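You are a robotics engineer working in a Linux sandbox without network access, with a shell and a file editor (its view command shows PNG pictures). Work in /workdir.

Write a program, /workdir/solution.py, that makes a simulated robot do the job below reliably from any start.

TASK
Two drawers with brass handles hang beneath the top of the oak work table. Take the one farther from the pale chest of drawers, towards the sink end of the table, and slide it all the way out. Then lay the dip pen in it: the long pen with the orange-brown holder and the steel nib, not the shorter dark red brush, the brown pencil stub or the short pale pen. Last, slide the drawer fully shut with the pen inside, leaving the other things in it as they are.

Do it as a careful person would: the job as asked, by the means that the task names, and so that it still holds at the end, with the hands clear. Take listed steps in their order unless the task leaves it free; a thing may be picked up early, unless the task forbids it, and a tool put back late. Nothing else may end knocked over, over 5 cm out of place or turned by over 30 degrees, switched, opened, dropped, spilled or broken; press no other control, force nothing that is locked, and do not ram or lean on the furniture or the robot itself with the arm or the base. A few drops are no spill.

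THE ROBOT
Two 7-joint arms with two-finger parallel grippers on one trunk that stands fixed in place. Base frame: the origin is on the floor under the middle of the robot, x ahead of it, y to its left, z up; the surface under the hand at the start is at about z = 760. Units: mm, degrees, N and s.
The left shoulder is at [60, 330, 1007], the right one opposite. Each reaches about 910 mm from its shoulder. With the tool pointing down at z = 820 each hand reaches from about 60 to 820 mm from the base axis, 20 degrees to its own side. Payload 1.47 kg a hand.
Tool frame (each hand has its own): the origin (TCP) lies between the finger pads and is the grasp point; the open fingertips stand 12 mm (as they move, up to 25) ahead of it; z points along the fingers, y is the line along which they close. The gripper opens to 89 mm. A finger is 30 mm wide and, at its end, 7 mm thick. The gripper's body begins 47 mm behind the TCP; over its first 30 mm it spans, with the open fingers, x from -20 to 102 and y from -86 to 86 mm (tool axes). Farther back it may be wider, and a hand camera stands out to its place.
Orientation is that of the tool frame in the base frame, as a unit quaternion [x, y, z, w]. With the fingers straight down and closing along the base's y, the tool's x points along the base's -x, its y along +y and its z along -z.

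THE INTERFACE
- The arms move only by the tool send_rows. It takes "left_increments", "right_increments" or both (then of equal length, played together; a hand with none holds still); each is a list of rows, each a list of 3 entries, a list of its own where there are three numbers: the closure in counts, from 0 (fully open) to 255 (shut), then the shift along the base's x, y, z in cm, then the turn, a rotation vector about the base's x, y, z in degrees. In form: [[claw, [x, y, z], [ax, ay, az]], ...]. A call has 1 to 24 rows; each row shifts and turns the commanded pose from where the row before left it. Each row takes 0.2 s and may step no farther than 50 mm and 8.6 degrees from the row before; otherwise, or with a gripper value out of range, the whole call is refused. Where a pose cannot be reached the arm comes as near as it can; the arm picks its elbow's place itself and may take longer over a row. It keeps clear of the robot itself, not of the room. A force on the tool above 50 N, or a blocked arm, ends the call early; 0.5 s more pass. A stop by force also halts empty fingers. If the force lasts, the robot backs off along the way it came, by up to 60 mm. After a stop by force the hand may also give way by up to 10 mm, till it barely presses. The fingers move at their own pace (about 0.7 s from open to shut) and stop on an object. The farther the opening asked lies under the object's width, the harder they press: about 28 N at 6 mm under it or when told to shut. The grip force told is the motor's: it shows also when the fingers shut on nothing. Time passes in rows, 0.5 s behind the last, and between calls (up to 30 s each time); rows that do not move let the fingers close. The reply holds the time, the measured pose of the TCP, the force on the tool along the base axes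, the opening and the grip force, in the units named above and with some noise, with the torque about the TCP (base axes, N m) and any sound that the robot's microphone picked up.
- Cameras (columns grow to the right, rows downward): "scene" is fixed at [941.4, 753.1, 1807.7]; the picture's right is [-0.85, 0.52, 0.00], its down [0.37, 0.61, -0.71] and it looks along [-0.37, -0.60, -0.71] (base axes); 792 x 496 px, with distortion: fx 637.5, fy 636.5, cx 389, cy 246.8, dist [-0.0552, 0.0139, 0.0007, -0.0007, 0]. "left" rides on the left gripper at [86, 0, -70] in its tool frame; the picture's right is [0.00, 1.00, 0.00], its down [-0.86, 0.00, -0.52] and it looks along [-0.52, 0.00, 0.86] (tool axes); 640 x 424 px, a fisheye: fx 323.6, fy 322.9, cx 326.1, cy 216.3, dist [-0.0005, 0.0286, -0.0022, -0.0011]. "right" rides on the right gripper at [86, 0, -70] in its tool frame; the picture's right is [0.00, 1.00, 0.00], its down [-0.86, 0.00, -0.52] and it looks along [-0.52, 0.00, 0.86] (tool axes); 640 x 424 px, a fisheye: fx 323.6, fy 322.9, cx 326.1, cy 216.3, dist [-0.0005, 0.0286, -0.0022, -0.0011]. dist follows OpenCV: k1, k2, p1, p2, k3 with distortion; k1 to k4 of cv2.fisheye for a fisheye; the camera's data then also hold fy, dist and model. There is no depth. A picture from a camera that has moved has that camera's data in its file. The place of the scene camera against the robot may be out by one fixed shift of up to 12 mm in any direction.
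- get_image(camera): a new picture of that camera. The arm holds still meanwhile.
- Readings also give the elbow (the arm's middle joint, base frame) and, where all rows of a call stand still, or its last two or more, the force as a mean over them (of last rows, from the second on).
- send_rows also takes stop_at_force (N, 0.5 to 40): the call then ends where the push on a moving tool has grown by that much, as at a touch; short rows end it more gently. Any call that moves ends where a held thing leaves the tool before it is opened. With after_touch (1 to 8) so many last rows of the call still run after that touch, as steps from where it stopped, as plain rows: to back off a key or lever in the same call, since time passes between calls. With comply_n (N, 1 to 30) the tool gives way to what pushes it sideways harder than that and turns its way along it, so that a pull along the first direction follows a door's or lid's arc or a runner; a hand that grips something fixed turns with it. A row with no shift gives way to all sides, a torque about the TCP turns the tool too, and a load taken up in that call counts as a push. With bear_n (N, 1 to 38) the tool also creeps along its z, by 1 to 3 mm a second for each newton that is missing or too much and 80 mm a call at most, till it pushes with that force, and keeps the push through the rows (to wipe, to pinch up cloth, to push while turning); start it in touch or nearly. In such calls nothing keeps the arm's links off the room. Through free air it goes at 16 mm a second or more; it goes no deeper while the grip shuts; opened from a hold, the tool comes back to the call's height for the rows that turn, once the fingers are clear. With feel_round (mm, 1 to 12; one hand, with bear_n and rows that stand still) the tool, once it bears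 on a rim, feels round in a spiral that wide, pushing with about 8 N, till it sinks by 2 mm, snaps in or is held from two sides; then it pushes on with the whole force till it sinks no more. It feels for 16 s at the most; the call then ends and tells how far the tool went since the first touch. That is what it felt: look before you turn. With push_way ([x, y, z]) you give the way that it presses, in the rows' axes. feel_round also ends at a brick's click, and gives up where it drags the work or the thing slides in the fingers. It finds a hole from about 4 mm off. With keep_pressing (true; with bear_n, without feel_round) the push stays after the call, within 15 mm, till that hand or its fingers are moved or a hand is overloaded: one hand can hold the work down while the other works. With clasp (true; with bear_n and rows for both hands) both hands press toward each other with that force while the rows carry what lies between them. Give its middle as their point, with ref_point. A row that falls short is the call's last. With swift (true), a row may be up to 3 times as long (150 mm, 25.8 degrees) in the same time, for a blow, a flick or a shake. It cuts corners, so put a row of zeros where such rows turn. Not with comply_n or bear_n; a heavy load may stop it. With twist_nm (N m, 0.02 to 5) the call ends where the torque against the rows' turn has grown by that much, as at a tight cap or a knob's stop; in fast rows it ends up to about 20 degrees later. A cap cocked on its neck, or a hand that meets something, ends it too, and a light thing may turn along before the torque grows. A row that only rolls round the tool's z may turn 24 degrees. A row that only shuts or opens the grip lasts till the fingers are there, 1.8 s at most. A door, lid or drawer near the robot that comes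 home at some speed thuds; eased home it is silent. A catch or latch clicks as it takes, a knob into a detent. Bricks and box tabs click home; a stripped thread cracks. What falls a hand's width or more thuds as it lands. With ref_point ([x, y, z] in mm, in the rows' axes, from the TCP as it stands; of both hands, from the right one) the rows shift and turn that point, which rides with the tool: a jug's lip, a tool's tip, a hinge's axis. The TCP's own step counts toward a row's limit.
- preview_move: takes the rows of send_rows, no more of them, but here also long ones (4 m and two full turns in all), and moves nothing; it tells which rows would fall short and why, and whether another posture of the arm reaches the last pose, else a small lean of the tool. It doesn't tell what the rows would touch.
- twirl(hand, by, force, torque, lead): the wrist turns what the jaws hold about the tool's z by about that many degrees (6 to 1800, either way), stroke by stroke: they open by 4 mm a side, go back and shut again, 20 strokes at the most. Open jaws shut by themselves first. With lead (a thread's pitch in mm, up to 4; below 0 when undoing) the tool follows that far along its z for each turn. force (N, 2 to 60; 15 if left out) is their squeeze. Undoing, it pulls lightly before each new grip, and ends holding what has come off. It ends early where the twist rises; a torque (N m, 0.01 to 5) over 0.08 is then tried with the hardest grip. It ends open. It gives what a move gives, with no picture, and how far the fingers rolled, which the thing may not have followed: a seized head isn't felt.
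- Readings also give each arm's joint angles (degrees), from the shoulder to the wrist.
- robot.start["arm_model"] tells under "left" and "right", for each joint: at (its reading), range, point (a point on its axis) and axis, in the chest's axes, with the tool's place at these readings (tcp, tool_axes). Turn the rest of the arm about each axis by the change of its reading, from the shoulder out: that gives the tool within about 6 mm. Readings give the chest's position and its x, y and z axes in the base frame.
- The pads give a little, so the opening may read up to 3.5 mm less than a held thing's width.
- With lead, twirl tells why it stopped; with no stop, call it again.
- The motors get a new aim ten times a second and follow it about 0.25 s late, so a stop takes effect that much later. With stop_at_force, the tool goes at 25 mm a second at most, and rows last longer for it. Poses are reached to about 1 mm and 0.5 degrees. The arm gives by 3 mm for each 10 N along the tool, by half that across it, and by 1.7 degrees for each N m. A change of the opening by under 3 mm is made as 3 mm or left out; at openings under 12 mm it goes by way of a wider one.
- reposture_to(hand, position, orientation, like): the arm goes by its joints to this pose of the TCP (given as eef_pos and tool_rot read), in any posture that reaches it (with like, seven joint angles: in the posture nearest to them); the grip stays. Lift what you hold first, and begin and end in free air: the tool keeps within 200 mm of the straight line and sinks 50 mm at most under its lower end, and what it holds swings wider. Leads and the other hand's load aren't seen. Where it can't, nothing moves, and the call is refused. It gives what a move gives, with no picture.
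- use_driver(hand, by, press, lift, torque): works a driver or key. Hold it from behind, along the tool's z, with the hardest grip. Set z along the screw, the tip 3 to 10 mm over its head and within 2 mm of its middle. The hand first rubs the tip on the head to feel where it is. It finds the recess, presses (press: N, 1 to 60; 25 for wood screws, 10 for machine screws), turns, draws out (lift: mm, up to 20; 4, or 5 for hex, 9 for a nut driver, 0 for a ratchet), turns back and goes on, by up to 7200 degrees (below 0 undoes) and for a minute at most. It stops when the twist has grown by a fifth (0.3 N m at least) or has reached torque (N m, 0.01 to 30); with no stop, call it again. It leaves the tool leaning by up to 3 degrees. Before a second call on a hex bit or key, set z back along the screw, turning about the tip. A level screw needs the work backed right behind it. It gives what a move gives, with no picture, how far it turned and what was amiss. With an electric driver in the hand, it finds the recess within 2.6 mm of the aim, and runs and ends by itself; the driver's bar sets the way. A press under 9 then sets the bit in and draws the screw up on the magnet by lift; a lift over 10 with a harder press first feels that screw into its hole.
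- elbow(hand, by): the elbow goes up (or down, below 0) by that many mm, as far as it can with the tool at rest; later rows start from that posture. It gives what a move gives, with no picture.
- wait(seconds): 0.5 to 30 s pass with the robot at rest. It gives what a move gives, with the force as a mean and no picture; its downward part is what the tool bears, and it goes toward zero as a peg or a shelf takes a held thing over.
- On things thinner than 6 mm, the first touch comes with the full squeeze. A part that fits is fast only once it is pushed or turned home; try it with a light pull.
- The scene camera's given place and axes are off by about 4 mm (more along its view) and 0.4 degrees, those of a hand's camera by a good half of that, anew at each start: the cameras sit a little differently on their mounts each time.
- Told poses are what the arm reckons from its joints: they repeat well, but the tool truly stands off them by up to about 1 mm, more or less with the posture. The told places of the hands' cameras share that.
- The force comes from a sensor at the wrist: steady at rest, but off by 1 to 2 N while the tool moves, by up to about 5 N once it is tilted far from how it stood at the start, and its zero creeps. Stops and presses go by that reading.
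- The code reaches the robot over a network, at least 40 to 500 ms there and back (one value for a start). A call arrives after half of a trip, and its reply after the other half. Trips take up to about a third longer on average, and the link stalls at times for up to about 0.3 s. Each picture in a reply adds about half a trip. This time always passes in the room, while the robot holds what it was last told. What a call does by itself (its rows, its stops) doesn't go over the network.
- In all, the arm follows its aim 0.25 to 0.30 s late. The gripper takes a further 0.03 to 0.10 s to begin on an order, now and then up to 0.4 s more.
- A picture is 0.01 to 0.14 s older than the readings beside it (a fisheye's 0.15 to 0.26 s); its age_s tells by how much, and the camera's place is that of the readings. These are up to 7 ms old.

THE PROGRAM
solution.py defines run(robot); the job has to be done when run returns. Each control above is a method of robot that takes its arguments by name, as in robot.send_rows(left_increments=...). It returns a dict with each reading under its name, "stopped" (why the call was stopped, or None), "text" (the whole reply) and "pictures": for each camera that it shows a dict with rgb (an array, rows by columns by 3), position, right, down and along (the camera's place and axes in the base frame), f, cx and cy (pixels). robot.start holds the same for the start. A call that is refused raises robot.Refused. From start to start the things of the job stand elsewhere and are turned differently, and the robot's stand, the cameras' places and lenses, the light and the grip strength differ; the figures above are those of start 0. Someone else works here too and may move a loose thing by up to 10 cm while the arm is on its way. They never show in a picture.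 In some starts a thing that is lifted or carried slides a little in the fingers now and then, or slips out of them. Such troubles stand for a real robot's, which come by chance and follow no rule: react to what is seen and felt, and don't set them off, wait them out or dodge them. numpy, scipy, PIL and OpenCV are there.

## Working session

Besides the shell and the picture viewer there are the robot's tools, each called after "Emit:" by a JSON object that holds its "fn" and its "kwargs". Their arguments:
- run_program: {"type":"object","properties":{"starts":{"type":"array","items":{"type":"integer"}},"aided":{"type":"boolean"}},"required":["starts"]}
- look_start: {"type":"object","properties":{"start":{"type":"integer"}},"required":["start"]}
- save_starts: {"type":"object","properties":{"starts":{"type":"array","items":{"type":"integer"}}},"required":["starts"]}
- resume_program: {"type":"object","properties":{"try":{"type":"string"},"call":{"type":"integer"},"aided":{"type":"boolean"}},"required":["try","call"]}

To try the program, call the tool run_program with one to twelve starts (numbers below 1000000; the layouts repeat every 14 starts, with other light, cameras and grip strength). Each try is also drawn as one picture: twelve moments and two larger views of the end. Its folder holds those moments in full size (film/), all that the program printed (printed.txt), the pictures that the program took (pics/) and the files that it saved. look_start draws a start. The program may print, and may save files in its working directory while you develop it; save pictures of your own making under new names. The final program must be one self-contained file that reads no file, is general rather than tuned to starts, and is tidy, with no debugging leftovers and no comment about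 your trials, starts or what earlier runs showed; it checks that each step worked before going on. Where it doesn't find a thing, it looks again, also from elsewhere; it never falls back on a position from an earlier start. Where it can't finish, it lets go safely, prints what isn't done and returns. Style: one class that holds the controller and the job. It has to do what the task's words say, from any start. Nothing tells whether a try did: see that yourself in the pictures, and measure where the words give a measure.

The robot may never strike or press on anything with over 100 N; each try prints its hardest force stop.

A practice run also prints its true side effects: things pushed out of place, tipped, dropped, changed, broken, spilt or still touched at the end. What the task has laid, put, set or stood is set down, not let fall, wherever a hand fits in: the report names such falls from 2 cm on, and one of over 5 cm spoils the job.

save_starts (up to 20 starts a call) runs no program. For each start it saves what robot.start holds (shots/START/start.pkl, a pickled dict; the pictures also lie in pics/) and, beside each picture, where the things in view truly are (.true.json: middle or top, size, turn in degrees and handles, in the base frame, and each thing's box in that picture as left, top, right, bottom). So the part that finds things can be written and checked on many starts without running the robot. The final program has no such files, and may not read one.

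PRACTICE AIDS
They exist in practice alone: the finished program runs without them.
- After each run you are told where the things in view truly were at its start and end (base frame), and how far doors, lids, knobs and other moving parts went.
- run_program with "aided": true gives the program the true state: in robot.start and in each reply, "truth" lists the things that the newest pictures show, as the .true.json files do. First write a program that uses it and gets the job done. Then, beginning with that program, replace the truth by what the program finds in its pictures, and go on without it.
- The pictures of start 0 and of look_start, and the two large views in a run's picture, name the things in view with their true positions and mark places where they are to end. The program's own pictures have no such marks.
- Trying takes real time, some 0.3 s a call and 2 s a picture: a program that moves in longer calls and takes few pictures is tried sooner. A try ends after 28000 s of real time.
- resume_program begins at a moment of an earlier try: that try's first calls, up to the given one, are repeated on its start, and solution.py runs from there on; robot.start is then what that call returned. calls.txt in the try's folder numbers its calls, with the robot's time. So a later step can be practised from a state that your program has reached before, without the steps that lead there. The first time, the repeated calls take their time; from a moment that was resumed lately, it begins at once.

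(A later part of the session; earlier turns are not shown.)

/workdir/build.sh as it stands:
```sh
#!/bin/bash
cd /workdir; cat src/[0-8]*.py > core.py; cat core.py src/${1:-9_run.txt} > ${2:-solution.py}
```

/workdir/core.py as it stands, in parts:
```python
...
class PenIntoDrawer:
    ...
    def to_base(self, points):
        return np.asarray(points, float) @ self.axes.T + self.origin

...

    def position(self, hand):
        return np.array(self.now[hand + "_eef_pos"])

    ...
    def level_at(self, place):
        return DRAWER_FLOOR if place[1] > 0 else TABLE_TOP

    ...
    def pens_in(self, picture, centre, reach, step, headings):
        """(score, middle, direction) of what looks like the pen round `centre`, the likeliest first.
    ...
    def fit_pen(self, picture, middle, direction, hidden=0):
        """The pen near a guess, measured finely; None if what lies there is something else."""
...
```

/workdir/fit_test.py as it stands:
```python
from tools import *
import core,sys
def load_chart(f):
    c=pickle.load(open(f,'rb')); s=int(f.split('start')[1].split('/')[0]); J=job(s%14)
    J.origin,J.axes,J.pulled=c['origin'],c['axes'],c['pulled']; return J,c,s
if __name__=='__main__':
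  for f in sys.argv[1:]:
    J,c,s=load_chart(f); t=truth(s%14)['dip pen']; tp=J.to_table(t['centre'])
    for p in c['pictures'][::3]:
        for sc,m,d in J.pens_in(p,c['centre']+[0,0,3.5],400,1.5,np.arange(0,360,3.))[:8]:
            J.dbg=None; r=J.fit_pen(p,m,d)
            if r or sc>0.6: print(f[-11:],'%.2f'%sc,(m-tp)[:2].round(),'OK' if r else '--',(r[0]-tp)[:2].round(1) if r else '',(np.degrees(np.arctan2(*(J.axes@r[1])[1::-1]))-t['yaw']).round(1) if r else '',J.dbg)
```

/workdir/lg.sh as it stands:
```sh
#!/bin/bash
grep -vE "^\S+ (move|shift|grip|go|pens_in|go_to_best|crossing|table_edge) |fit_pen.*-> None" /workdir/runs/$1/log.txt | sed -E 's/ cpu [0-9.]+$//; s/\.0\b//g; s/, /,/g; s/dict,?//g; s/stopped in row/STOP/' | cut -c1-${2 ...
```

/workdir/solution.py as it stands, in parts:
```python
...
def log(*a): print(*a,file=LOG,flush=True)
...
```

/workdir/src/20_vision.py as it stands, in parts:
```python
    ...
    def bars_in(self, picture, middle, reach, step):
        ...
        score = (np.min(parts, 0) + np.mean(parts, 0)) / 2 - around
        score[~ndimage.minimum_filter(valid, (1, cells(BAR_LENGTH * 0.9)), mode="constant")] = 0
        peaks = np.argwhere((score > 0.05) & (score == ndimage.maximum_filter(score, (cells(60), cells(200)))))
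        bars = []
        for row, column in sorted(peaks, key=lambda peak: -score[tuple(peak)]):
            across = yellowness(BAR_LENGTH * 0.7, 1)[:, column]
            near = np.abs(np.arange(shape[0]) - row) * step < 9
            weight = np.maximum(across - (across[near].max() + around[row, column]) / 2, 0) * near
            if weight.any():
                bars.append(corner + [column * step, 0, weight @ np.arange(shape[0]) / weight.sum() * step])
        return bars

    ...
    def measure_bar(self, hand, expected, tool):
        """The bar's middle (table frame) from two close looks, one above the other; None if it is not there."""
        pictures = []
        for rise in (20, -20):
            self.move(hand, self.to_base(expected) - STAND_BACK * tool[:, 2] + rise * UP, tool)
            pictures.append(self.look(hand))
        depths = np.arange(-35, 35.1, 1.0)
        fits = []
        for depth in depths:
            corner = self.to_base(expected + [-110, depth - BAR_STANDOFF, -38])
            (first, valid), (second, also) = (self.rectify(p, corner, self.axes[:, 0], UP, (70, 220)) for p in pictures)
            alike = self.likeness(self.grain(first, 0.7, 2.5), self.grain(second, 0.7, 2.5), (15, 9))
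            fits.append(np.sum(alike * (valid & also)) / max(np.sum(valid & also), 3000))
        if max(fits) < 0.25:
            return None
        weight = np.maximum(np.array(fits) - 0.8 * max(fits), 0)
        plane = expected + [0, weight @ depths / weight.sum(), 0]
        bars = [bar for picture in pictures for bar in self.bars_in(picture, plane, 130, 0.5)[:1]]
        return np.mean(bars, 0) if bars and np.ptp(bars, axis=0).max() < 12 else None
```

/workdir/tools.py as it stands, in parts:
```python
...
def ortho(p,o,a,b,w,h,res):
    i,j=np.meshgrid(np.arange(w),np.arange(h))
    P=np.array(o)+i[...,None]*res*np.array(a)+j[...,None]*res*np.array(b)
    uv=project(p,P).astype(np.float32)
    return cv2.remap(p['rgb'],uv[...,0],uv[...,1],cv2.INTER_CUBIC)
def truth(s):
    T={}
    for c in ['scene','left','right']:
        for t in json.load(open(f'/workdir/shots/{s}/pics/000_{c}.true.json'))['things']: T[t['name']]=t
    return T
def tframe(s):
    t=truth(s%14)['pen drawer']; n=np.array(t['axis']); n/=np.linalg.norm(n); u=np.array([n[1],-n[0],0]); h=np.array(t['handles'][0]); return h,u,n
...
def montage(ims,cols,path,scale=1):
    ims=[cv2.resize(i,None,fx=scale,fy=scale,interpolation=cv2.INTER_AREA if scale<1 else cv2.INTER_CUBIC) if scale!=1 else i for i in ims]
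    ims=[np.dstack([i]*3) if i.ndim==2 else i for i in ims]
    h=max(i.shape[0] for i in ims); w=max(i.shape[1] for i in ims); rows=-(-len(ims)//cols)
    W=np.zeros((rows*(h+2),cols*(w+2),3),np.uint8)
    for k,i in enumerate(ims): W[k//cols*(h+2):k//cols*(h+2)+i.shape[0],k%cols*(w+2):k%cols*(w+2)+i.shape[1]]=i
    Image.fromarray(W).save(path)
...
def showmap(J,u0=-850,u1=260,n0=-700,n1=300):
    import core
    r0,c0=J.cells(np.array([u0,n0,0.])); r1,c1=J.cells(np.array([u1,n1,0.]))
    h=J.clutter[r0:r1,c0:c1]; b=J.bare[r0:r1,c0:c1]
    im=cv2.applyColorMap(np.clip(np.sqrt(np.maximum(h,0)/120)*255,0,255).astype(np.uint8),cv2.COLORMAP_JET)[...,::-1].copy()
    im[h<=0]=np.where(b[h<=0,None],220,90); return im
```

View /tmp/a.png

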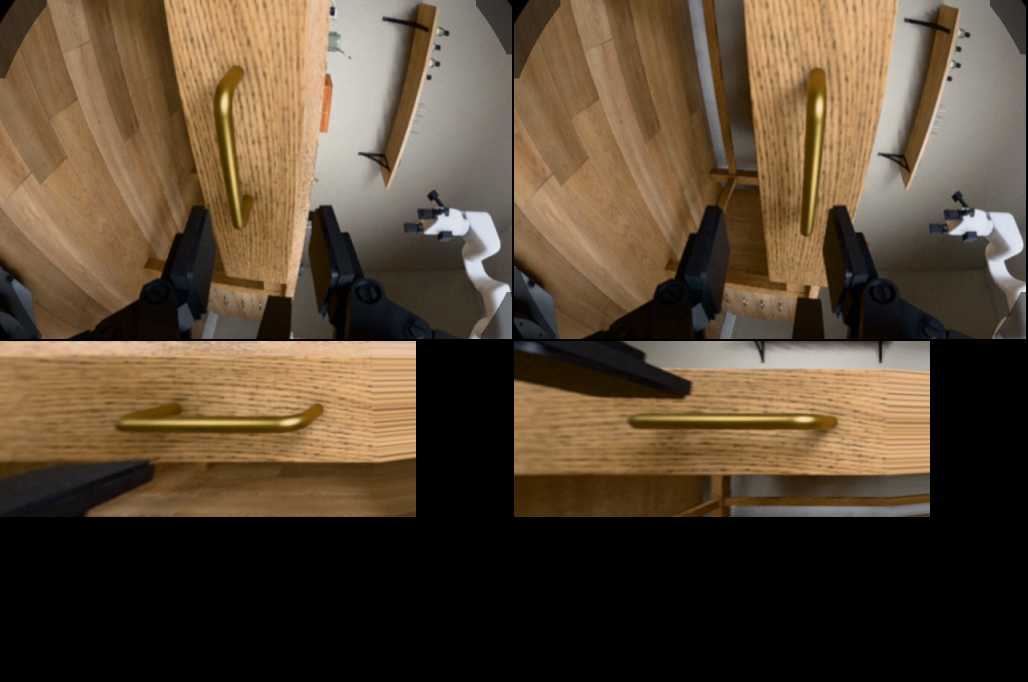

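```bash
cd /workdir && python3 - <<'E'
def sub(f,a,b):
    s=open(f).read(); assert s.count(a)==1,(f,a,s.count(a)); open(f,'w').write(s.replace(a,b))
f='src/20_vision.py'
sub(f,'''            if weight.any():
                bars.append(corner + [column * step, 0, weight @ np.arange(shape[0]) / weight.sum() * step])''','''            plateau = np.flatnonzero((score[row] > 0.7 * score[row, column]) & (abs(np.arange(shape[1]) - column) * step < 40))
            if weight.any():
                bars.append(corner + step * np.array([plateau.mean(), 0, weight @ np.arange(shape[0]) / weight.sum()]))''')
sub(f,'np.ptp(bars, axis=0).max() < 12','(np.ptp(bars, axis=0) < [20, 1, 10]).all()')
E
./build.sh 9_log.txt; cat > sm.sh <<'E'
#!/bin/bash
# one line per run
cd /workdir/runs
for d in "$@"; do python3 - $d <<'P'
import sys,re
d=sys.argv[1]; L=open(d+'/log.txt').read().split('\n')
def n(k,x=''): return sum(1 for l in L if re.match(r'\S+ '+k+' ',l) and x in l)
pl=[re.search(r'-> \((\w+),\((\[.*?\]),(\[.*?\]).*?\),\((\[.*?\]),(\[.*?\])\),([\d.]+)',l) for l in L if ' plan_transfer ' in l]
print(d,'edge',n('table_edge'),'bar',n('measure_bar'),'/none',n('measure_bar','-> None'),'take',n('take_bar'),'/F',n('take_bar','-> False'),'surveys',n('chart'),'confirm',n('confirm_pen'),'/none',n('confirm_pen','-> None'),'pick',n('pick_up'),'/F',n('pick_up','-> False'),'carry/F',n('carry','-> False'),'go/F',n('go','-> False'),'move/F',sum(1 for l in L if ' move ' in l and '-> False' in l),
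 ' '.join(m and '%s s%s z%s @%s h%s;'%(m[1][0],m[2].split(',')[0][1:],m[3].replace(' ','').replace('0.0','0'),m[4].replace(', 649.5','').replace('.0','').replace(' ',''),m[6][:3]) or 'NOPLAN' for m in pl[:4]))
P
done
E
chmod +x sm.sh
```

```text
(no output)
```

Emit:
{"fn": "run_program", "kwargs": {"starts": [8,1,2,6,7]}}

```text
start 8: the program ran to its end; ended at 281 s after 137 calls; force stops 0; side effects: none; picture: runs/009_start8/film.png
truly, at the start (base frame, mm): pen drawer middle [550.0, -732.0, 665.0], slid to 0.0 (shut 0.0, open 320.0); dip pen middle [234.0, -771.0, 764.0], turned -101.0 degrees; watercolour block middle [485.0, -832.0, 765.0], turned -177.0 degrees
truly, at the end (base frame, mm): pen drawer middle [550.0, -732.0, 665.0], slid to -0.0 (shut 0.0, open 320.0)
truly, parts that move: pen drawer slides from 0 (shut) to 320 (open) mm: 0 at the start, 0 to 320 on the way, -0 at the end; bulldog clip jaw turns from 0 (shut) to 32 (open) degrees: -0 at the start, -0 to -0 on the way, -0 at the end; bulldog clip jaw turns from 0 (shut) to 32 (open) degrees: -0 at the start, -0 to -0 on the way, -0 at the end; bulldog clip jaw turns from 0 (shut) to 32 (open) degrees: -0 at the start, -0 to -0 on the way, -0 at the end; brass hook turns from 0 (shut) to 80 (open) degrees: -0 at the start, -0 to -0 on the way, -0 at the end; brass drawer pull turns from 0 (shut) to 85 (open) degrees: 0 at the start, 0 to 0 on the way, 0 at the end; colour box lid turns from 0 (shut) to 100 (open) degrees: -0 at the start, -0 to -0 on the way, -0 at the end; colour box drawer slides from 0 (shut) to 110 (open) mm: 0 at the start, 0 to 0 on the way, 0 at the end
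Done: the pen lies in the shut drawer.

start 1: the program ran to its end; ended at 316 s after 132 calls; force stops 0; side effects: none; picture: runs/009_start1/film.png
truly, at the start (base frame, mm): pen drawer middle [906.0, -128.0, 665.0], slid to 0.0 (shut 0.0, open 320.0); dip pen middle [675.0, -459.0, 764.0], turned 52.0 degrees; brown pencil stub middle [470.0, -470.0, 762.0], turned -135.0 degrees; fine red brush middle [513.0, -513.0, 761.0], turned -135.0 degrees
truly, at the end (base frame, mm): pen drawer middle [906.0, -128.0, 665.0], slid to 0.0 (shut 0.0, open 320.0); quill pen middle [379.0, -604.0, 763.0], turned -135.0 degrees; brown pencil stub middle [470.0, -470.0, 762.0], turned -135.0 degrees; fine red brush middle [513.0, -513.0, 761.0], turned -135.0 degrees; trial card middle [446.0, -707.0, 761.0], turned -139.0 degrees; slate inkstone middle [612.0, -661.0, 770.0], turned -135.0 degrees; supply drawer middle [412.0, -624.0, 665.0], slid to 0.0 (shut 0.0, open 320.0); embosser lever middle [288.0, -938.0, 969.0], turned to -0.0 degrees (shut 0.0, open 50.0); soapstone seal middle [573.0, -799.0, 794.0], turned -127.0 degrees
truly, parts that move: pen drawer slides from 0 (shut) to 320 (open) mm: 0 at the start, 0 to 320 on the way, 0 at the end; supply drawer slides from 0 (shut) to 320 (open) mm: 0 at the start, 0 to 0 on the way, 0 at the end; embosser lever turns from 0 (shut) to 50 (open) degrees: -0 at the start, -0 to -0 on the way, -0 at the end; bulldog clip jaw turns from 0 (shut) to 32 (open) degrees: -0 at the start, -0 to -0 on the way, -0 at the end; bulldog clip jaw turns from 0 (shut) to 32 (open) degrees: -0 at the start, -0 to -0 on the way, -0 at the end; bulldog clip jaw turns from 0 (shut) to 32 (open) degrees: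 -0 at the start, -0 to -0 on the way, -0 at the end; brass hook turns from 0 (shut) to 80 (open) degrees: -0 at the start, -0 to -0 on the way, -0 at the end; brass drawer pull turns from 0 (shut) to 85 (open) degrees: 0 at the start, 0 to 0 on the way, 0 at the end
Done: the pen lies in the shut drawer.

start 2: the program ran to its end; ended at 375 s after 158 calls; force stops 0; side effects: none; picture: runs/009_start2/film.png
truly, at the start (base frame, mm): pen drawer middle [906.0, -128.0, 665.0], slid to 0.0 (shut 0.0, open 320.0); dip pen middle [674.0, -428.0, 764.0], turned -45.0 degrees; brown pencil stub middle [470.0, -470.0, 762.0], turned -135.0 degrees; fine red brush middle [513.0, -513.0, 761.0], turned -135.0 degrees
truly, at the end (base frame, mm): pen drawer middle [906.0, -128.0, 665.0], slid to -0.0 (shut 0.0, open 320.0); quill pen middle [379.0, -604.0, 763.0], turned -135.0 degrees; brown pencil stub middle [470.0, -470.0, 762.0], turned -135.0 degrees; fine red brush middle [513.0, -513.0, 761.0], turned -135.0 degrees; trial card middle [446.0, -707.0, 761.0], turned -139.0 degrees; slate inkstone middle [612.0, -661.0, 770.0], turned -135.0 degrees; supply drawer middle [412.0, -624.0, 665.0], slid to 0.0 (shut 0.0, open 320.0); soapstone seal middle [573.0, -799.0, 794.0], turned -127.0 degrees; embosser lever middle [288.0, -938.0, 969.0], turned to -0.0 degrees (shut 0.0, open 50.0)
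truly, parts that move: pen drawer slides from 0 (shut) to 320 (open) mm: 0 at the start, 0 to 320 on the way, -0 at the end; supply drawer slides from 0 (shut) to 320 (open) mm: 0 at the start, 0 to 0 on the way, 0 at the end; embosser lever turns from 0 (shut) to 50 (open) degrees: -0 at the start, -0 to -0 on the way, -0 at the end; bulldog clip jaw turns from 0 (shut) to 32 (open) degrees: -0 at the start, -0 to -0 on the way, -0 at the end; bulldog clip jaw turns from 0 (shut) to 32 (open) degrees: -0 at the start, -0 to -0 on the way, -0 at the end; bulldog clip jaw turns from 0 (shut) to 32 (open) degrees: -0 at the start, -0 to -0 on the way, -0 at the end; bulldog clip jaw turns from 0 (shut) to 32 (open) degrees: -0 at the start, -0 to -0 on the way, -0 at the end; brass drawer pull turns from 0 (shut) to 85 (open) degrees: 0 at the start, 0 to 0 on the way, 0 at the end
Done: the pen lies in the shut drawer.

start 6: the program ran to its end; ended at 514 s after 197 calls; force stops 0; side effects: none; picture: runs/009_start6/film.png
truly, at the start (base frame, mm): pen drawer middle [942.0, -164.0, 665.0], slid to 0.0 (shut 0.0, open 320.0); dip pen middle [756.0, -486.0, 764.0], turned 20.0 degrees; brown pencil stub middle [506.0, -505.0, 762.0], turned -135.0 degrees; fine red brush middle [548.0, -548.0, 761.0], turned -135.0 degrees
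truly, at the end (base frame, mm): pen drawer middle [716.0, 62.0, 665.0], slid to 319.9 (shut 0.0, open 320.0); dip pen middle [708.0, -147.0, 764.0], turned 44.0 degrees; pen drawer inside top [704.0, 74.0, 646.0], turned -135.0 degrees; bulldog clip jaw middle [605.0, 103.0, 657.0], turned to -0.0 degrees (shut 0.0, open 32.0); ruler middle [718.0, 74.0, 647.0], turned -133.0 degrees; bulldog clip jaw middle [573.0, 59.0, 657.0], turned to -0.0 degrees (shut 0.0, open 32.0); bulldog clip middle [603.0, 101.0, 651.0], turned -135.0 degrees; bulldog clip middle [571.0, 57.0, 651.0], turned -135.0 degrees; bulldog clip jaw middle [540.0, 16.0, 657.0], turned to -0.0 degrees (shut 0.0, open 32.0); pencil middle [729.0, 176.0, 650.0], turned -131.0 degrees; bulldog clip middle [538.0, 13.0, 651.0], turned -135.0 degrees; pencil middle [709.0, 196.0, 650.0], turned -134.0 degrees; magnifying glass middle [831.0, 60.0, 655.0], turned -130.0 degrees; pencil middle [689.0, 216.0, 650.0], turned -137.0 degrees; brown pencil stub middle [506.0, -505.0, 762.0], turned -135.0 degrees; quill pen middle [414.0, -640.0, 763.0], turned -135.0 degrees
truly, parts that move: pen drawer slides from 0 (shut) to 320 (open) mm: 0 at the start, 0 to 319.9 on the way, 319.9 at the end; supply drawer slides from 0 (shut) to 320 (open) mm: 0 at the start, 0 to 0 on the way, 0 at the end; bulldog clip jaw turns from 0 (shut) to 32 (open) degrees: -0 at the start, -0 to -0 on the way, -0 at the end; bulldog clip jaw turns from 0 (shut) to 32 (open) degrees: -0 at the start, -0 to -0 on the way, -0 at the end; bulldog clip jaw turns from 0 (shut) to 32 (open) degrees: -0 at the start, -0 to -0 on the way, -0 at the end; colour box lid turns from 0 (shut) to 100 (open) degrees: -0 at the start, -0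 to -0 on the way, -0 at the end; colour box drawer slides from 0 (shut) to 110 (open) mm: 0 at the start, 0 to 0 on the way, 0 at the end; brass hook turns from 0 (shut) to 80 (open) degrees: -0 at the start, -0 to -0 on the way, -0 at the end
Not done: laying the pen in it, shutting the drawer (the dip pen is not to be seen).

start 7: the program ran to its end; ended at 328 s after 145 calls; force stops 0; side effects: none; picture: runs/009_start7/film.png
truly, at the start (base frame, mm): pen drawer middle [836.0, -270.0, 665.0], slid to 0.0 (shut 0.0, open 320.0); dip pen middle [633.0, -645.0, 764.0], turned -126.0 degrees; brown pencil stub middle [400.0, -611.0, 762.0], turned -135.0 degrees; fine red brush middle [442.0, -654.0, 761.0], turned -135.0 degrees
truly, at the end (base frame, mm): pen drawer middle [836.0, -270.0, 665.0], slid to 0.0 (shut 0.0, open 320.0); brown pencil stub middle [400.0, -611.0, 762.0], turned -135.0 degrees; fine red brush middle [442.0, -654.0, 761.0], turned -135.0 degrees; quill pen middle [308.0, -746.0, 763.0], turned -135.0 degrees
truly, parts that move: pen drawer slides from 0 (shut) to 320 (open) mm: 0 at the start, 0 to 319.6 on the way, 0 at the end; bulldog clip jaw turns from 0 (shut) to 32 (open) degrees: -0 at the start, -0 to -0 on the way, -0 at the end; bulldog clip jaw turns from 0 (shut) to 32 (open) degrees: -0 at the start, -0 to -0 on the way, -0 at the end; bulldog clip jaw turns from 0 (shut) to 32 (open) degrees: -0 at the start, -0 to -0 on the way, -0 at the end; colour box lid turns from 0 (shut) to 100 (open) degrees: -0 at the start, -0 to -0 on the way, -0 at the end; supply drawer slides from 0 (shut) to 320 (open) mm: 0 at the start, 0 to 0 on the way, 0 at the end; colour box drawer slides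 from 0 (shut) to 110 (open) mm: 0 at the start, 0 to 0 on the way, 0 at the end; right ribbon tab turns from 0 (shut) to 50 (open) degrees: -1 at the start, -1 to -1 on the way, -1 at the end
Done: the pen lies in the shut drawer.
```

```bash
cd /workdir && ./sm.sh 009_start{8,1,2,6,7}; ./lg.sh 009_start6 170 | sed -n '/plan_transfer/,$p' | head -20; grep -E "pens_in|fit_pen" runs/009_start6/log.txt | sed -n '/^2[0-9][0-9]/,$p' | head -8 | cut -c1-200
```

```text
009_start8 edge 1 bar 4 /none 0 take 2 /F 0 surveys 2 confirm 1 /none 0 pick 1 /F 0 carry/F 0 go/F 0 move/F 0 r s10.0 z[0,0,-1.0] @[-70,139] h820;
009_start1 edge 1 bar 4 /none 0 take 2 /F 0 surveys 2 confirm 1 /none 0 pick 1 /F 0 carry/F 0 go/F 0 move/F 0 r s-10.0 z[0,0,-1.0] @[-60,136] h820;
009_start2 edge 1 bar 4 /none 0 take 2 /F 0 surveys 3 confirm 2 /none 0 pick 2 /F 1 carry/F 0 go/F 0 move/F 0 r s10.0 z[0,0,-1.0] @[-60,133] h820; r s-10.0 z[0,0,-1.0] @[-60,133] h820;
009_start6 edge 1 bar 2 /none 0 take 1 /F 0 surveys 10 confirm 1 /none 0 pick 1 /F 0 carry/F 1 go/F 0 move/F 1 r s-6.5 z[0.21,0,-0.98] @[-20,136] h822;
009_start7 edge 1 bar 4 /none 0 take 2 /F 0 surveys 3 confirm 1 /none 0 pick 1 /F 0 carry/F 0 go/F 0 move/F 0 r s-10.0 z[0,0,-1.0] @[-60,139] h865;
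177.3 plan_transfer (([-357.6,-327.8,763.5],[0.91,-0.41,0]),())  -> (right,([-6.5,-0,24.1],[0.21,0,-0.98],[0.98,0,0.21]),([-20,136,649.5],[1,0,0]),822.6) 
180.8 fit_pen ([-357.6,-327.8,763.5],[0.91,-0.41,0]) {'hidden': 1} -> ([-358.3,-325.9,763.5],[0.9,-0.44,0]) [-18.  37.  32.  15. -16.  38.  91.  65.  37.] 
180.8 confirm_pen   -> ([-358.3,-325.9,763.5],[0.9,-0.44,0]) [-363.2,-324.9,902.3] [0.2,0.3,0.5] 45.6 [-19,46,6,63,3,61,-37] 
191.8 set_down (right,[751.4,-490.7,787.6])  -> 0.2 [-364.9,-323.3,787.8] [-0.2,0.3,1.2] 21.7 [-19,53,6,72,3,46,-36] STOP 20 (right hand): the force on the tool change
193 pick_up   -> True [-364.9,-323.3,787.7] [0.2,0,0.5] 7.6 [-19,52,6,72,3,46,-36] 
200.1 carry   -> False [-149.3,-45.1,822.2] [-0.1,0.3,0.5] 0 [4,42,14,86,-4,43,-29] STOP 10 (right hand): the held thing left the tool
219.3 chart ((),[-149.3,-45.1,760])  -> None 
219.3 fit_pen ([-156.8,-52.6,763.5],[1,0,0])  -> ([-148.8,-52.3,763.5],[1,-0.03,0]) [-16.  34.  30.  20. -17.  32.  36.  32.  50.] 
219.3 fit_pen ([-148.8,-52.3,763.5],[1,-0.03,0]) {'hidden': 1} -> ([-148.8,-52.3,763.5],[1,-0.03,0]) [-16.  34.  30.  20. -17.  32.  36.  32.  50.] 
261.3 chart ((),[-456.3,-300,760])  -> None 
302.2 chart ((),[-256.3,-300,760])  -> None 
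342.3 chart ((),[-656.3,-300,760])  -> None 
384.4 chart ((),[-6.3,-300,760])  -> None 
424.4 chart ((),[-906.3,-300,760])  -> None 
465.7 chart ((),[-456.3,-130,760])  -> None 
514.3 chart ((),[0,135.4,646])  -> None 
514.3 find_pen RAISED RuntimeError('the dip pen is not to be seen')
219.3 pens_in (dict,[-149.3, -45.1, 763.5],400,1.5)  -> ((24,[14.0, 153.0]),(24,[-50.0, 146.0]),(18,[55.0, 151.0]),(14,[-391.0, -393.0]))  cpu 6.5
219.3 fit_pen (dict,[13.9, 153.1, 763.5],[-0.99, -0.1, 0.0])  -> None [-2. 80. 72. 66. 23. 90. -5. -5.  7.]  cpu 0.1
219.3 fit_pen (dict,[-50.2, 146.3, 763.5],[0.99, 0.1, 0.0])  -> None [ -1.  66.  71.  80.   6.  75. -14.  -6.   5.]  cpu 0.1
219.3 fit_pen (dict,[54.7, 151.4, 763.5],[-1.0, 0.0, 0.0])  -> None [ -1.   0.  78.  76.  19.  23. 118.  -3.   4.]  cpu 0.1
219.3 fit_pen (dict,[-390.9, -392.7, 763.5],[1.0, 0.05, 0.0])  -> None [-2. 20. 23. 23. -4. 22. 14. 16.  3.]  cpu 0.1
219.3 fit_pen (dict,[-149.3, -52.6, 763.5],[1.0, 0.0, 0.0])  -> None [-16.  26.  23.  11. -18.  25.  14.  14.  38.]  cpu 0.1
219.3 pens_in (dict,[-149.3, -45.1, 763.5],400,1.5)  -> ((20,[-53.0, 131.0]),(20,[11.0, 138.0]),(16,[-514.0, -218.0]),(15,[38.0, 19.0]))  cpu 6.4
219.3 fit_pen (dict,[-53.1, 131.0, 763.5],[0.99, 0.1, 0.0])  -> None [ 0. 42. 47. 74.  6. 50. -2.  6.  5.]  cpu 0.1
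```

```bash
cd /workdir && ./lg.sh 009_start2 170 | grep -E "confirm|set_down|pick_up|find_pen"; ls runs/009_start6/*.pkl | wc -l; python3 - <<'E'
from fit_test import *
ims=[]
for k in (3,9):
  J,c,s=load_chart(f'runs/009_start6/chart{k}.pkl')
  for p in c['pictures']:
    m=J.to_base([-149,-52,763.5]); d=J.axes[:,0]; e=np.cross([0,0,1],d)
    ims.append(ortho(p,m-130*d-25*e,d,e,520,100,0.5)); J.dbg=None; print(bool(J.fit_pen(p,np.array([-149,-52,763.5]),np.array([1.,0,0]))),J.dbg)
J,c,s=load_chart(f'runs/009_start6/chart3.pkl')
a=np.vstack(ims[:4]); b=np.vstack(ims[4:])
montage([a,b,c['pictures'][0]['rgb'][:400,:520]],3,'/tmp/a.png')
E
```

```text
156.7 find_pen (())  -> ([-376.2,-277.5,763.5],[-0,-1,0]) 
193.3 confirm_pen   -> ([-375.2,-277,763.5],[-0,-1,0]) [-376.2,-287.2,899.7] [0.1,0,-0.3] 45.5 [-47,49,58,78,-41,75,-123] 
204.7 set_down (right,[679.3,-435,785])  -> 0.2 [-374.8,-287.4,785.2] [0.1,-0.3,0.3] 21.4 [-45,56,51,83,-47,63,-120] STOP 19 (right hand): the force on the tool change
205.8 pick_up   -> False [-374.8,-287.4,785.1] [0.3,0,-0.2] 0 [-45,56,51,83,-47,63,-120] 
226.8 find_pen (([-374.8,-287.4,785.1]))  -> ([-294.7,-247.5,763.5],[-0.03,-1,0]) 
264.9 confirm_pen   -> ([-294.5,-248,763.5],[-0.04,-1,0]) [-294.6,-237.5,899.3] [0,0.2,-0.5] 45.5 [-10,38,13,76,-8,67,-130] 
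276.3 set_down (right,[701.9,-343,785])  -> 0.1 [-294.1,-237.7,785.1] [-0.1,0,0.1] 21.4 [-10,46,12,81,-11,54,-128] STOP 18 (right hand): the force on the tool change
277.7 pick_up   -> True [-294.1,-237.7,785.2] [0.1,0,-0.4] 7.6 [-10,46,12,82,-11,54,-128] 
299 set_down (right,[612.1,91.9,671])  -> 0.5 [-50.3,133.4,671.5] [0.1,-0.2,0] 7.6 [36,71,2,54,-2,55,-7] STOP 18 (right hand): the force on the tool change
10
False [-16.  26.  23.  11. -18.  25.  14.  14.  39.]
False [-14.  27.  25.  14. -17.  27.  21.  18.  42.]
False [-17.  28.  24.  18. -20.  26.  16.  15.  39.]
True [-16.  34.  30.  20. -17.  33.  36.  32.  49.]
False None
False None
False None
False None
```

View /tmp/a.png

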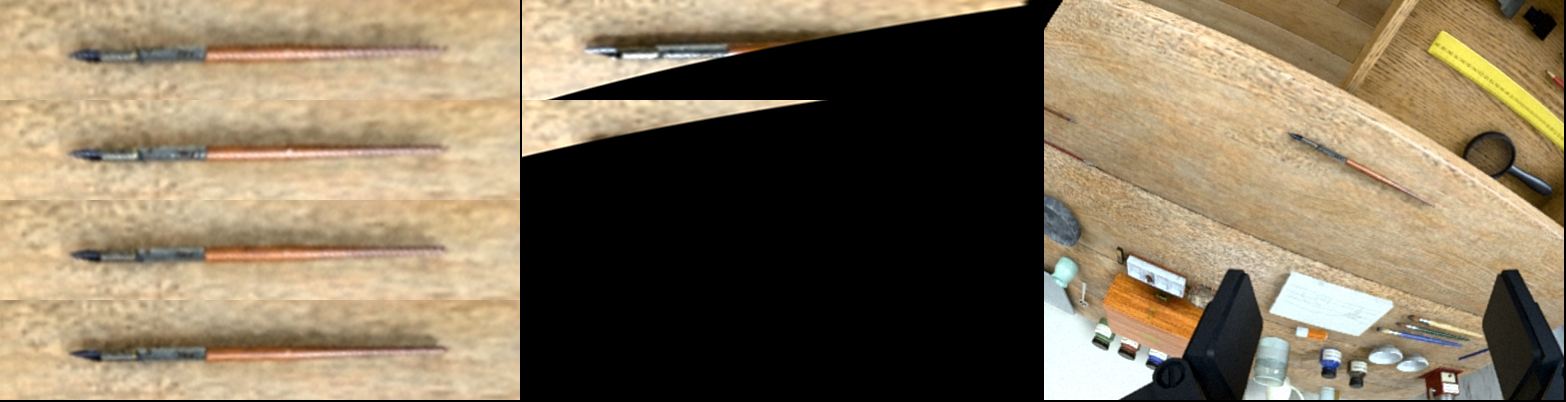

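```bash
cd /workdir && nproc && cat > cands.py <<'E'
from fit_test import *
import os
from multiprocessing import Pool
cv2.setNumThreads(1)
def work(f):
    out=f.replace('chart','cand').replace('.pkl','.pk')
    if os.path.exists(out): return
    J,c,s=load_chart(f); res=[]
    def grab(picture,strip,known,along,across,hidden):
        keep.update(strip=strip.astype(np.float16),known=known,oak=np.median(np.log(picture["rgb"][picture["mask"] > 0] + 6.0), 0)); return True
    J.is_pen=grab
    for k,p in enumerate(c['pictures']):
        for sc,m,d in J.pens_in(p,c['centre']+[0,0,3.5],400,1.5,np.arange(0,360,3.))[:8]:
            keep={}; r=J.fit_pen(p,m,d)
            if r and J.level_at(r[0])==c['centre'][2]: res.append(dict(keep,f=f,k=k,score=sc,m=r[0],d=r[1],dist=np.linalg.norm(J.to_base(r[0])-p['position'])))
    pickle.dump(res,open(out,'wb'))
if __name__=='__main__':
    with Pool(int(os.cpu_count())) as P: P.map(work,sorted(glob.glob('runs/*/chart*.pkl')),1)
E
ls runs/*/chart*.pkl | wc -l; time OMP_NUM_THREADS=1 python3 cands.py
```

```text
2
57
real	7m58.267s
user	15m32.718s
sys	0m5.866s
```

```bash
cd /workdir && cat > rule.py <<'E'
from tools import *
import warnings; warnings.simplefilter('ignore')
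along, across = np.arange(-130, 130, 0.5), np.arange(-20, 20.1, 0.5)
def load():
    C=[c for f in sorted(glob.glob('runs/*/cand*.pk')) for c in pickle.load(open(f,'rb'))]
    extra={'008_start3':[(-63,-61)],'009_start2':[(-295,-248)],'009_start6':[(-149,-52)]}
    extra.update(json.load(open('extra.json')) if glob.glob('extra.json') else {})
    for c in C:
        run=c['f'].split('/')[1]; s=int(run.split('start')[1]); h,u,n=tframe(s); t=truth(s%14)['dip pen']['centre']-h
        ps=[(t@u,t@n-10)]+list(extra.get(run,[])); m=c['m'][:2]
        c['label']='pen' if min(np.linalg.norm(m-p) for p in ps)<16 else 'nearpen' if min(np.linalg.norm(m-p) for p in ps)<110 and abs(m[1]+222)>12 else 'brush' if abs(m[1]+222)<14 and -640<m[0]<-470 else 'other'
    return C
def feats(c):
    smooth = cv2.blur(c['strip'].astype(np.float32), (9, 1)) + 6; known=c['known']
    own = np.log(smooth[abs(across) <= 1].mean(0))
    sides = np.log([np.median(smooth[abs(across - side) < 4], 0) for side in (-11, 11)])
    local, overall = np.diff(sides - own).min(0), np.diff(c['oak'] - own)
    wide=np.log(smooth[abs(across) <= 2.5].mean(0))
    tints = np.column_stack([local[:, 0], overall[:, 0], np.maximum(local, overall)[:, 1], abs(own - sides).max(2).min(0),(own-sides.mean(0)).mean(1),abs(wide - sides).max(2).min(0),np.diff(sides - wide).min(0)[:,0],np.diff(sides - wide).mean(0)[:,1]])
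    st = [tints[known & (along > a) & (along < b)] for a, b in ((-76, -31), (-22, 5), (5, 35), (35, 65))]
    return np.array([np.percentile(s, [50, 50, 50, 25,50,25,50,50], 0).diagonal() if len(s) > 24 else [np.nan] * 8 for s in st]).T
if __name__=='__main__':
    C=load(); R={}
    for c in C:
        redder,red,yellow,distinct,lum,dw,rw,yw=feats(c)
        if np.isnan(red).any(): continue
        base=not np.hstack([redder[1:] < [0.19, 0.12, 0.05],red[0] > red[1] - 0.17, distinct[0] < 0.17]).any()
        if base or c['label']=='pen': R.setdefault(c['label'],[]).append([base,c['score'],c['dist']/100,redder[1],redder[2],redder[3],red[1]-red[0],distinct[0],dw[0],(yellow-redder)[1:3].max(),(yellow-redder+.3*lum)[1:3].max(),rw[1]/redder[1],(yw-rw)[1:3].max(),lum[1]])
    print('base score dist r1 r2 r3 dred distinct distw y-r y-r+lum width yw-rw lum')
    for k,v in R.items():
        v=np.array(v,float); print(k,len(v)); print((100*np.percentile(v,[0,3,10,50,90,97,100],0)).round().astype(int))
E
python3 rule.py
```

```text
base score dist r1 r2 r3 dred distinct distw y-r y-r+lum width yw-rw lum
pen 86
[[   0   12  287   20   14   11    4   21   21  -10  -30   58  -12 -139]
 [ 100   20  288   22   24   13   23   27   26   -7  -22   67   -9 -128]
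 [ 100   25  289   27   29   18   34   33   29    7  -12   75   -3 -113]
 [ 100   47  308   39   36   30   44   67   62   38   10   82   14  -83]
 [ 100   55  361   42   40   36   51   88   75   67   42   96   53  -57]
 [ 100   58  399   44   41   41   57   93   83   71   46  100   61  -34]
 [ 100   62  418   44   42   44   59  100   88   75   54  109   67  -24]]
brush 65
[[ 100   16  287   36   42   42   36   17   16  -73 -111   62  -49 -171]
 [ 100   30  287   40   43   44   40   17   20  -68 -106   64  -47 -155]
 [ 100   35  288   43   46   48   42   19   22  -58 -100   66  -41 -143]
 [ 100   41  301   57   63   65   56   23   28  -47  -80   71  -32 -122]
 [ 100   54  352   75   81   86   74   32   36  -23  -60   76  -20  -83]
 [ 100   55  417   78   86   89   78   33   38  -19  -54   77  -16  -78]
 [ 100   56  487   88   95   92   86   54   40  -11  -50   81  -10  -72]]
other 5
[[ 100   10  361   19   27    8   17   17   16 -101 -102   36 -106 -141]
 [ 100   11  369   21   28    8   19   18   18 -101 -102   36 -104 -140]
 [ 100   12  386   23   29    8   23   21   21  -99 -101   37 -100 -138]
 [ 100   17  434   31   67   61   32   31   30  -25  -65   81    9  -59]
 [ 100   29  546   72   78   77   57   55   35    5  -21   99   16   -4]
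 [ 100   29  582   76   78   79   63   57   37   16   -4  100   17   -4]
 [ 100   30  598   78   79   80   65   57   38   21    3  101   17   -4]]
```

```bash
cd /workdir && python3 - <<'E'
from rule import *
for c in load():
    redder,red,yellow,distinct,lum,dw,rw,yw=feats(c)
    if np.isnan(red).any() or c['label'] in('pen','brush'): continue
    if not np.hstack([redder[1:] < [0.17, 0.1, 0.04],red[0] > red[1] - 0.17, distinct[0] < 0.17,(yellow-redder+.3*lum)[1:3].max()<-.38]).any(): print(c['f'],c['k'],c['m'].round(),round(c['score'],2),round(c['dist']),redder.round(2),distinct[0].round(2))
E
cat > maps.py <<'E'
from fit_test import *
ims=[]
for f in sys.argv[1:]:
    J,c,s=load_chart(f); J.clutter=c['clutter'].astype(np.float32); J.bare=c['bare']; ims.append(showmap(J))
montage(ims,3,'/tmp/a.png')
E
python3 maps.py runs/009_start7/chart3.pkl runs/009_start1/chart2.pkl runs/009_start8/chart2.pkl runs/009_start6/chart2.pkl runs/007_start4/chart3.pkl runs/008_start3/chart3.pkl
```

```text
runs/008_start8/chart9.pkl 2 [-432. -878.  764.] 0.1 598 [-0.33  0.19  0.77  0.8 ] 0.27
```

View /tmp/a.png

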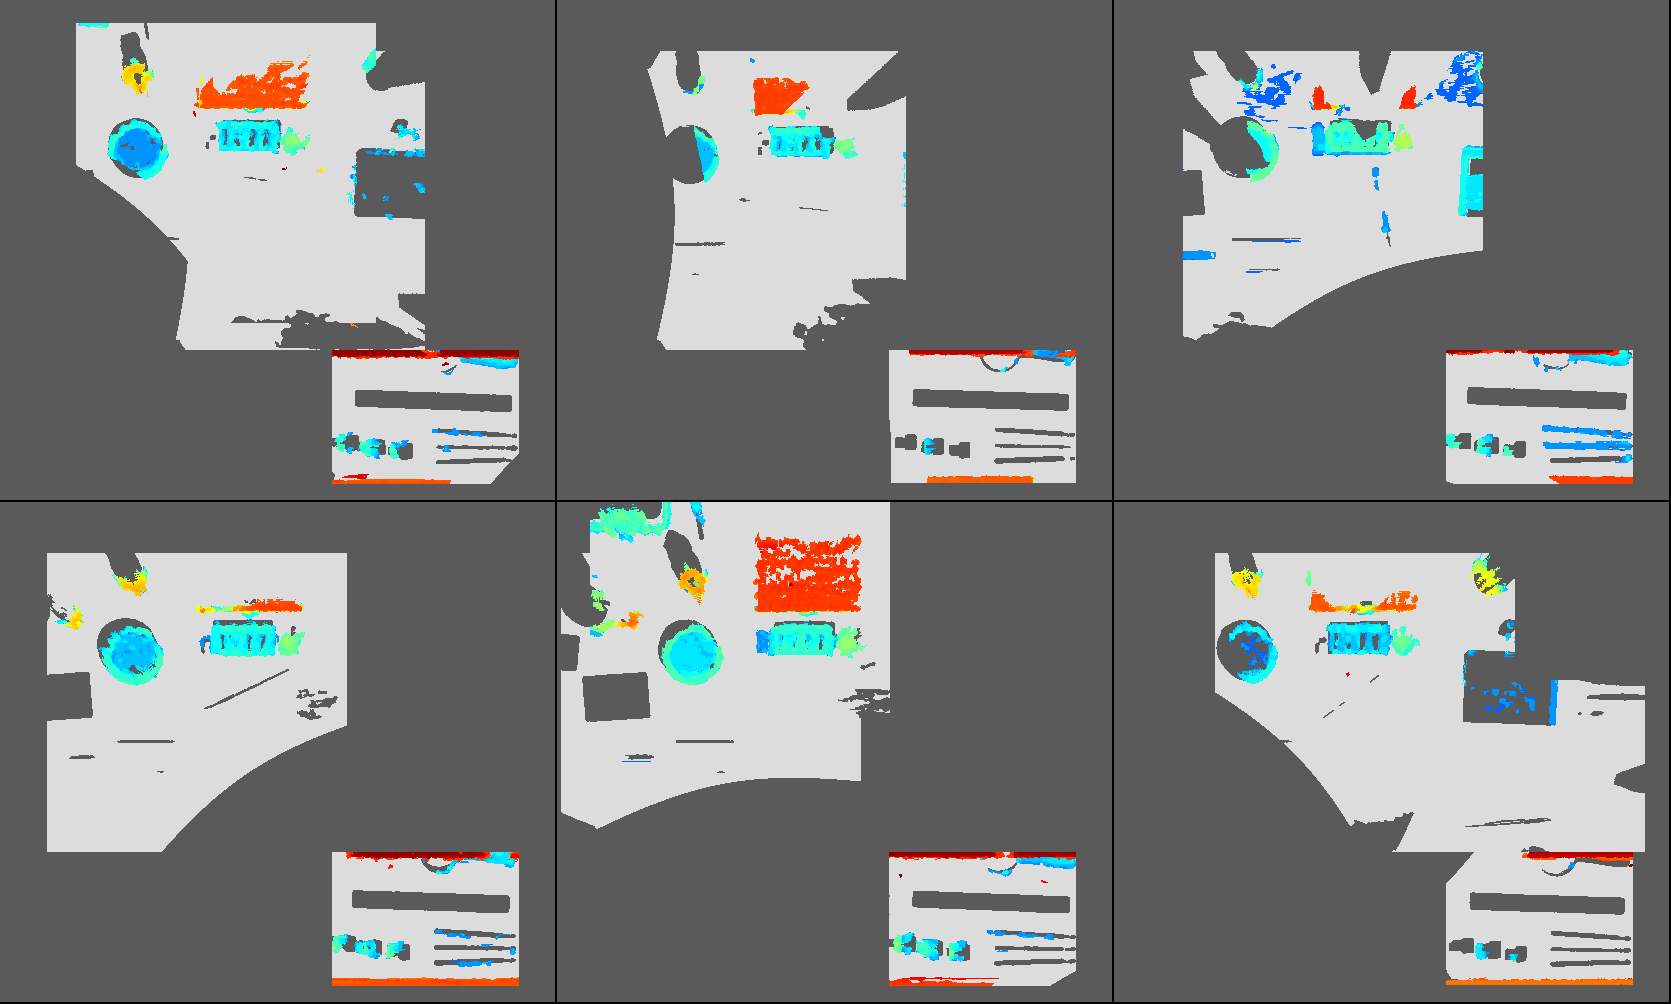

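```bash
cd /workdir && python3 - <<'E'
from tools import *
seen={}
for s in range(20):
    h,u,n=tframe(s)
    for k,t in truth(s).items():
        if 'centre' in t and k not in seen and t['centre'][2]>790:
            c=np.array(t['centre'])-h; seen[k]=1; print(k,round(c@u),round(c@n-10),t['centre'][2],t.get('size'),end=' | ')
fs=sorted(glob.glob('runs/009_start6/film/*'))
print(len(fs),fs[:3])
c=pickle.load(open('runs/009_start6/chart8.pkl','rb'))
montage([np.array(Image.open('shots/0/pics/000_scene.png').convert('RGB')),c['pictures'][0]['rgb']],2,'/tmp/a.png')
E
```

```text
brass hook -361 -488 812.0 None | 12 ['runs/009_start6/film/00_0s.png', 'runs/009_start6/film/01_21s.png', 'runs/009_start6/film/02_36s.png']
```

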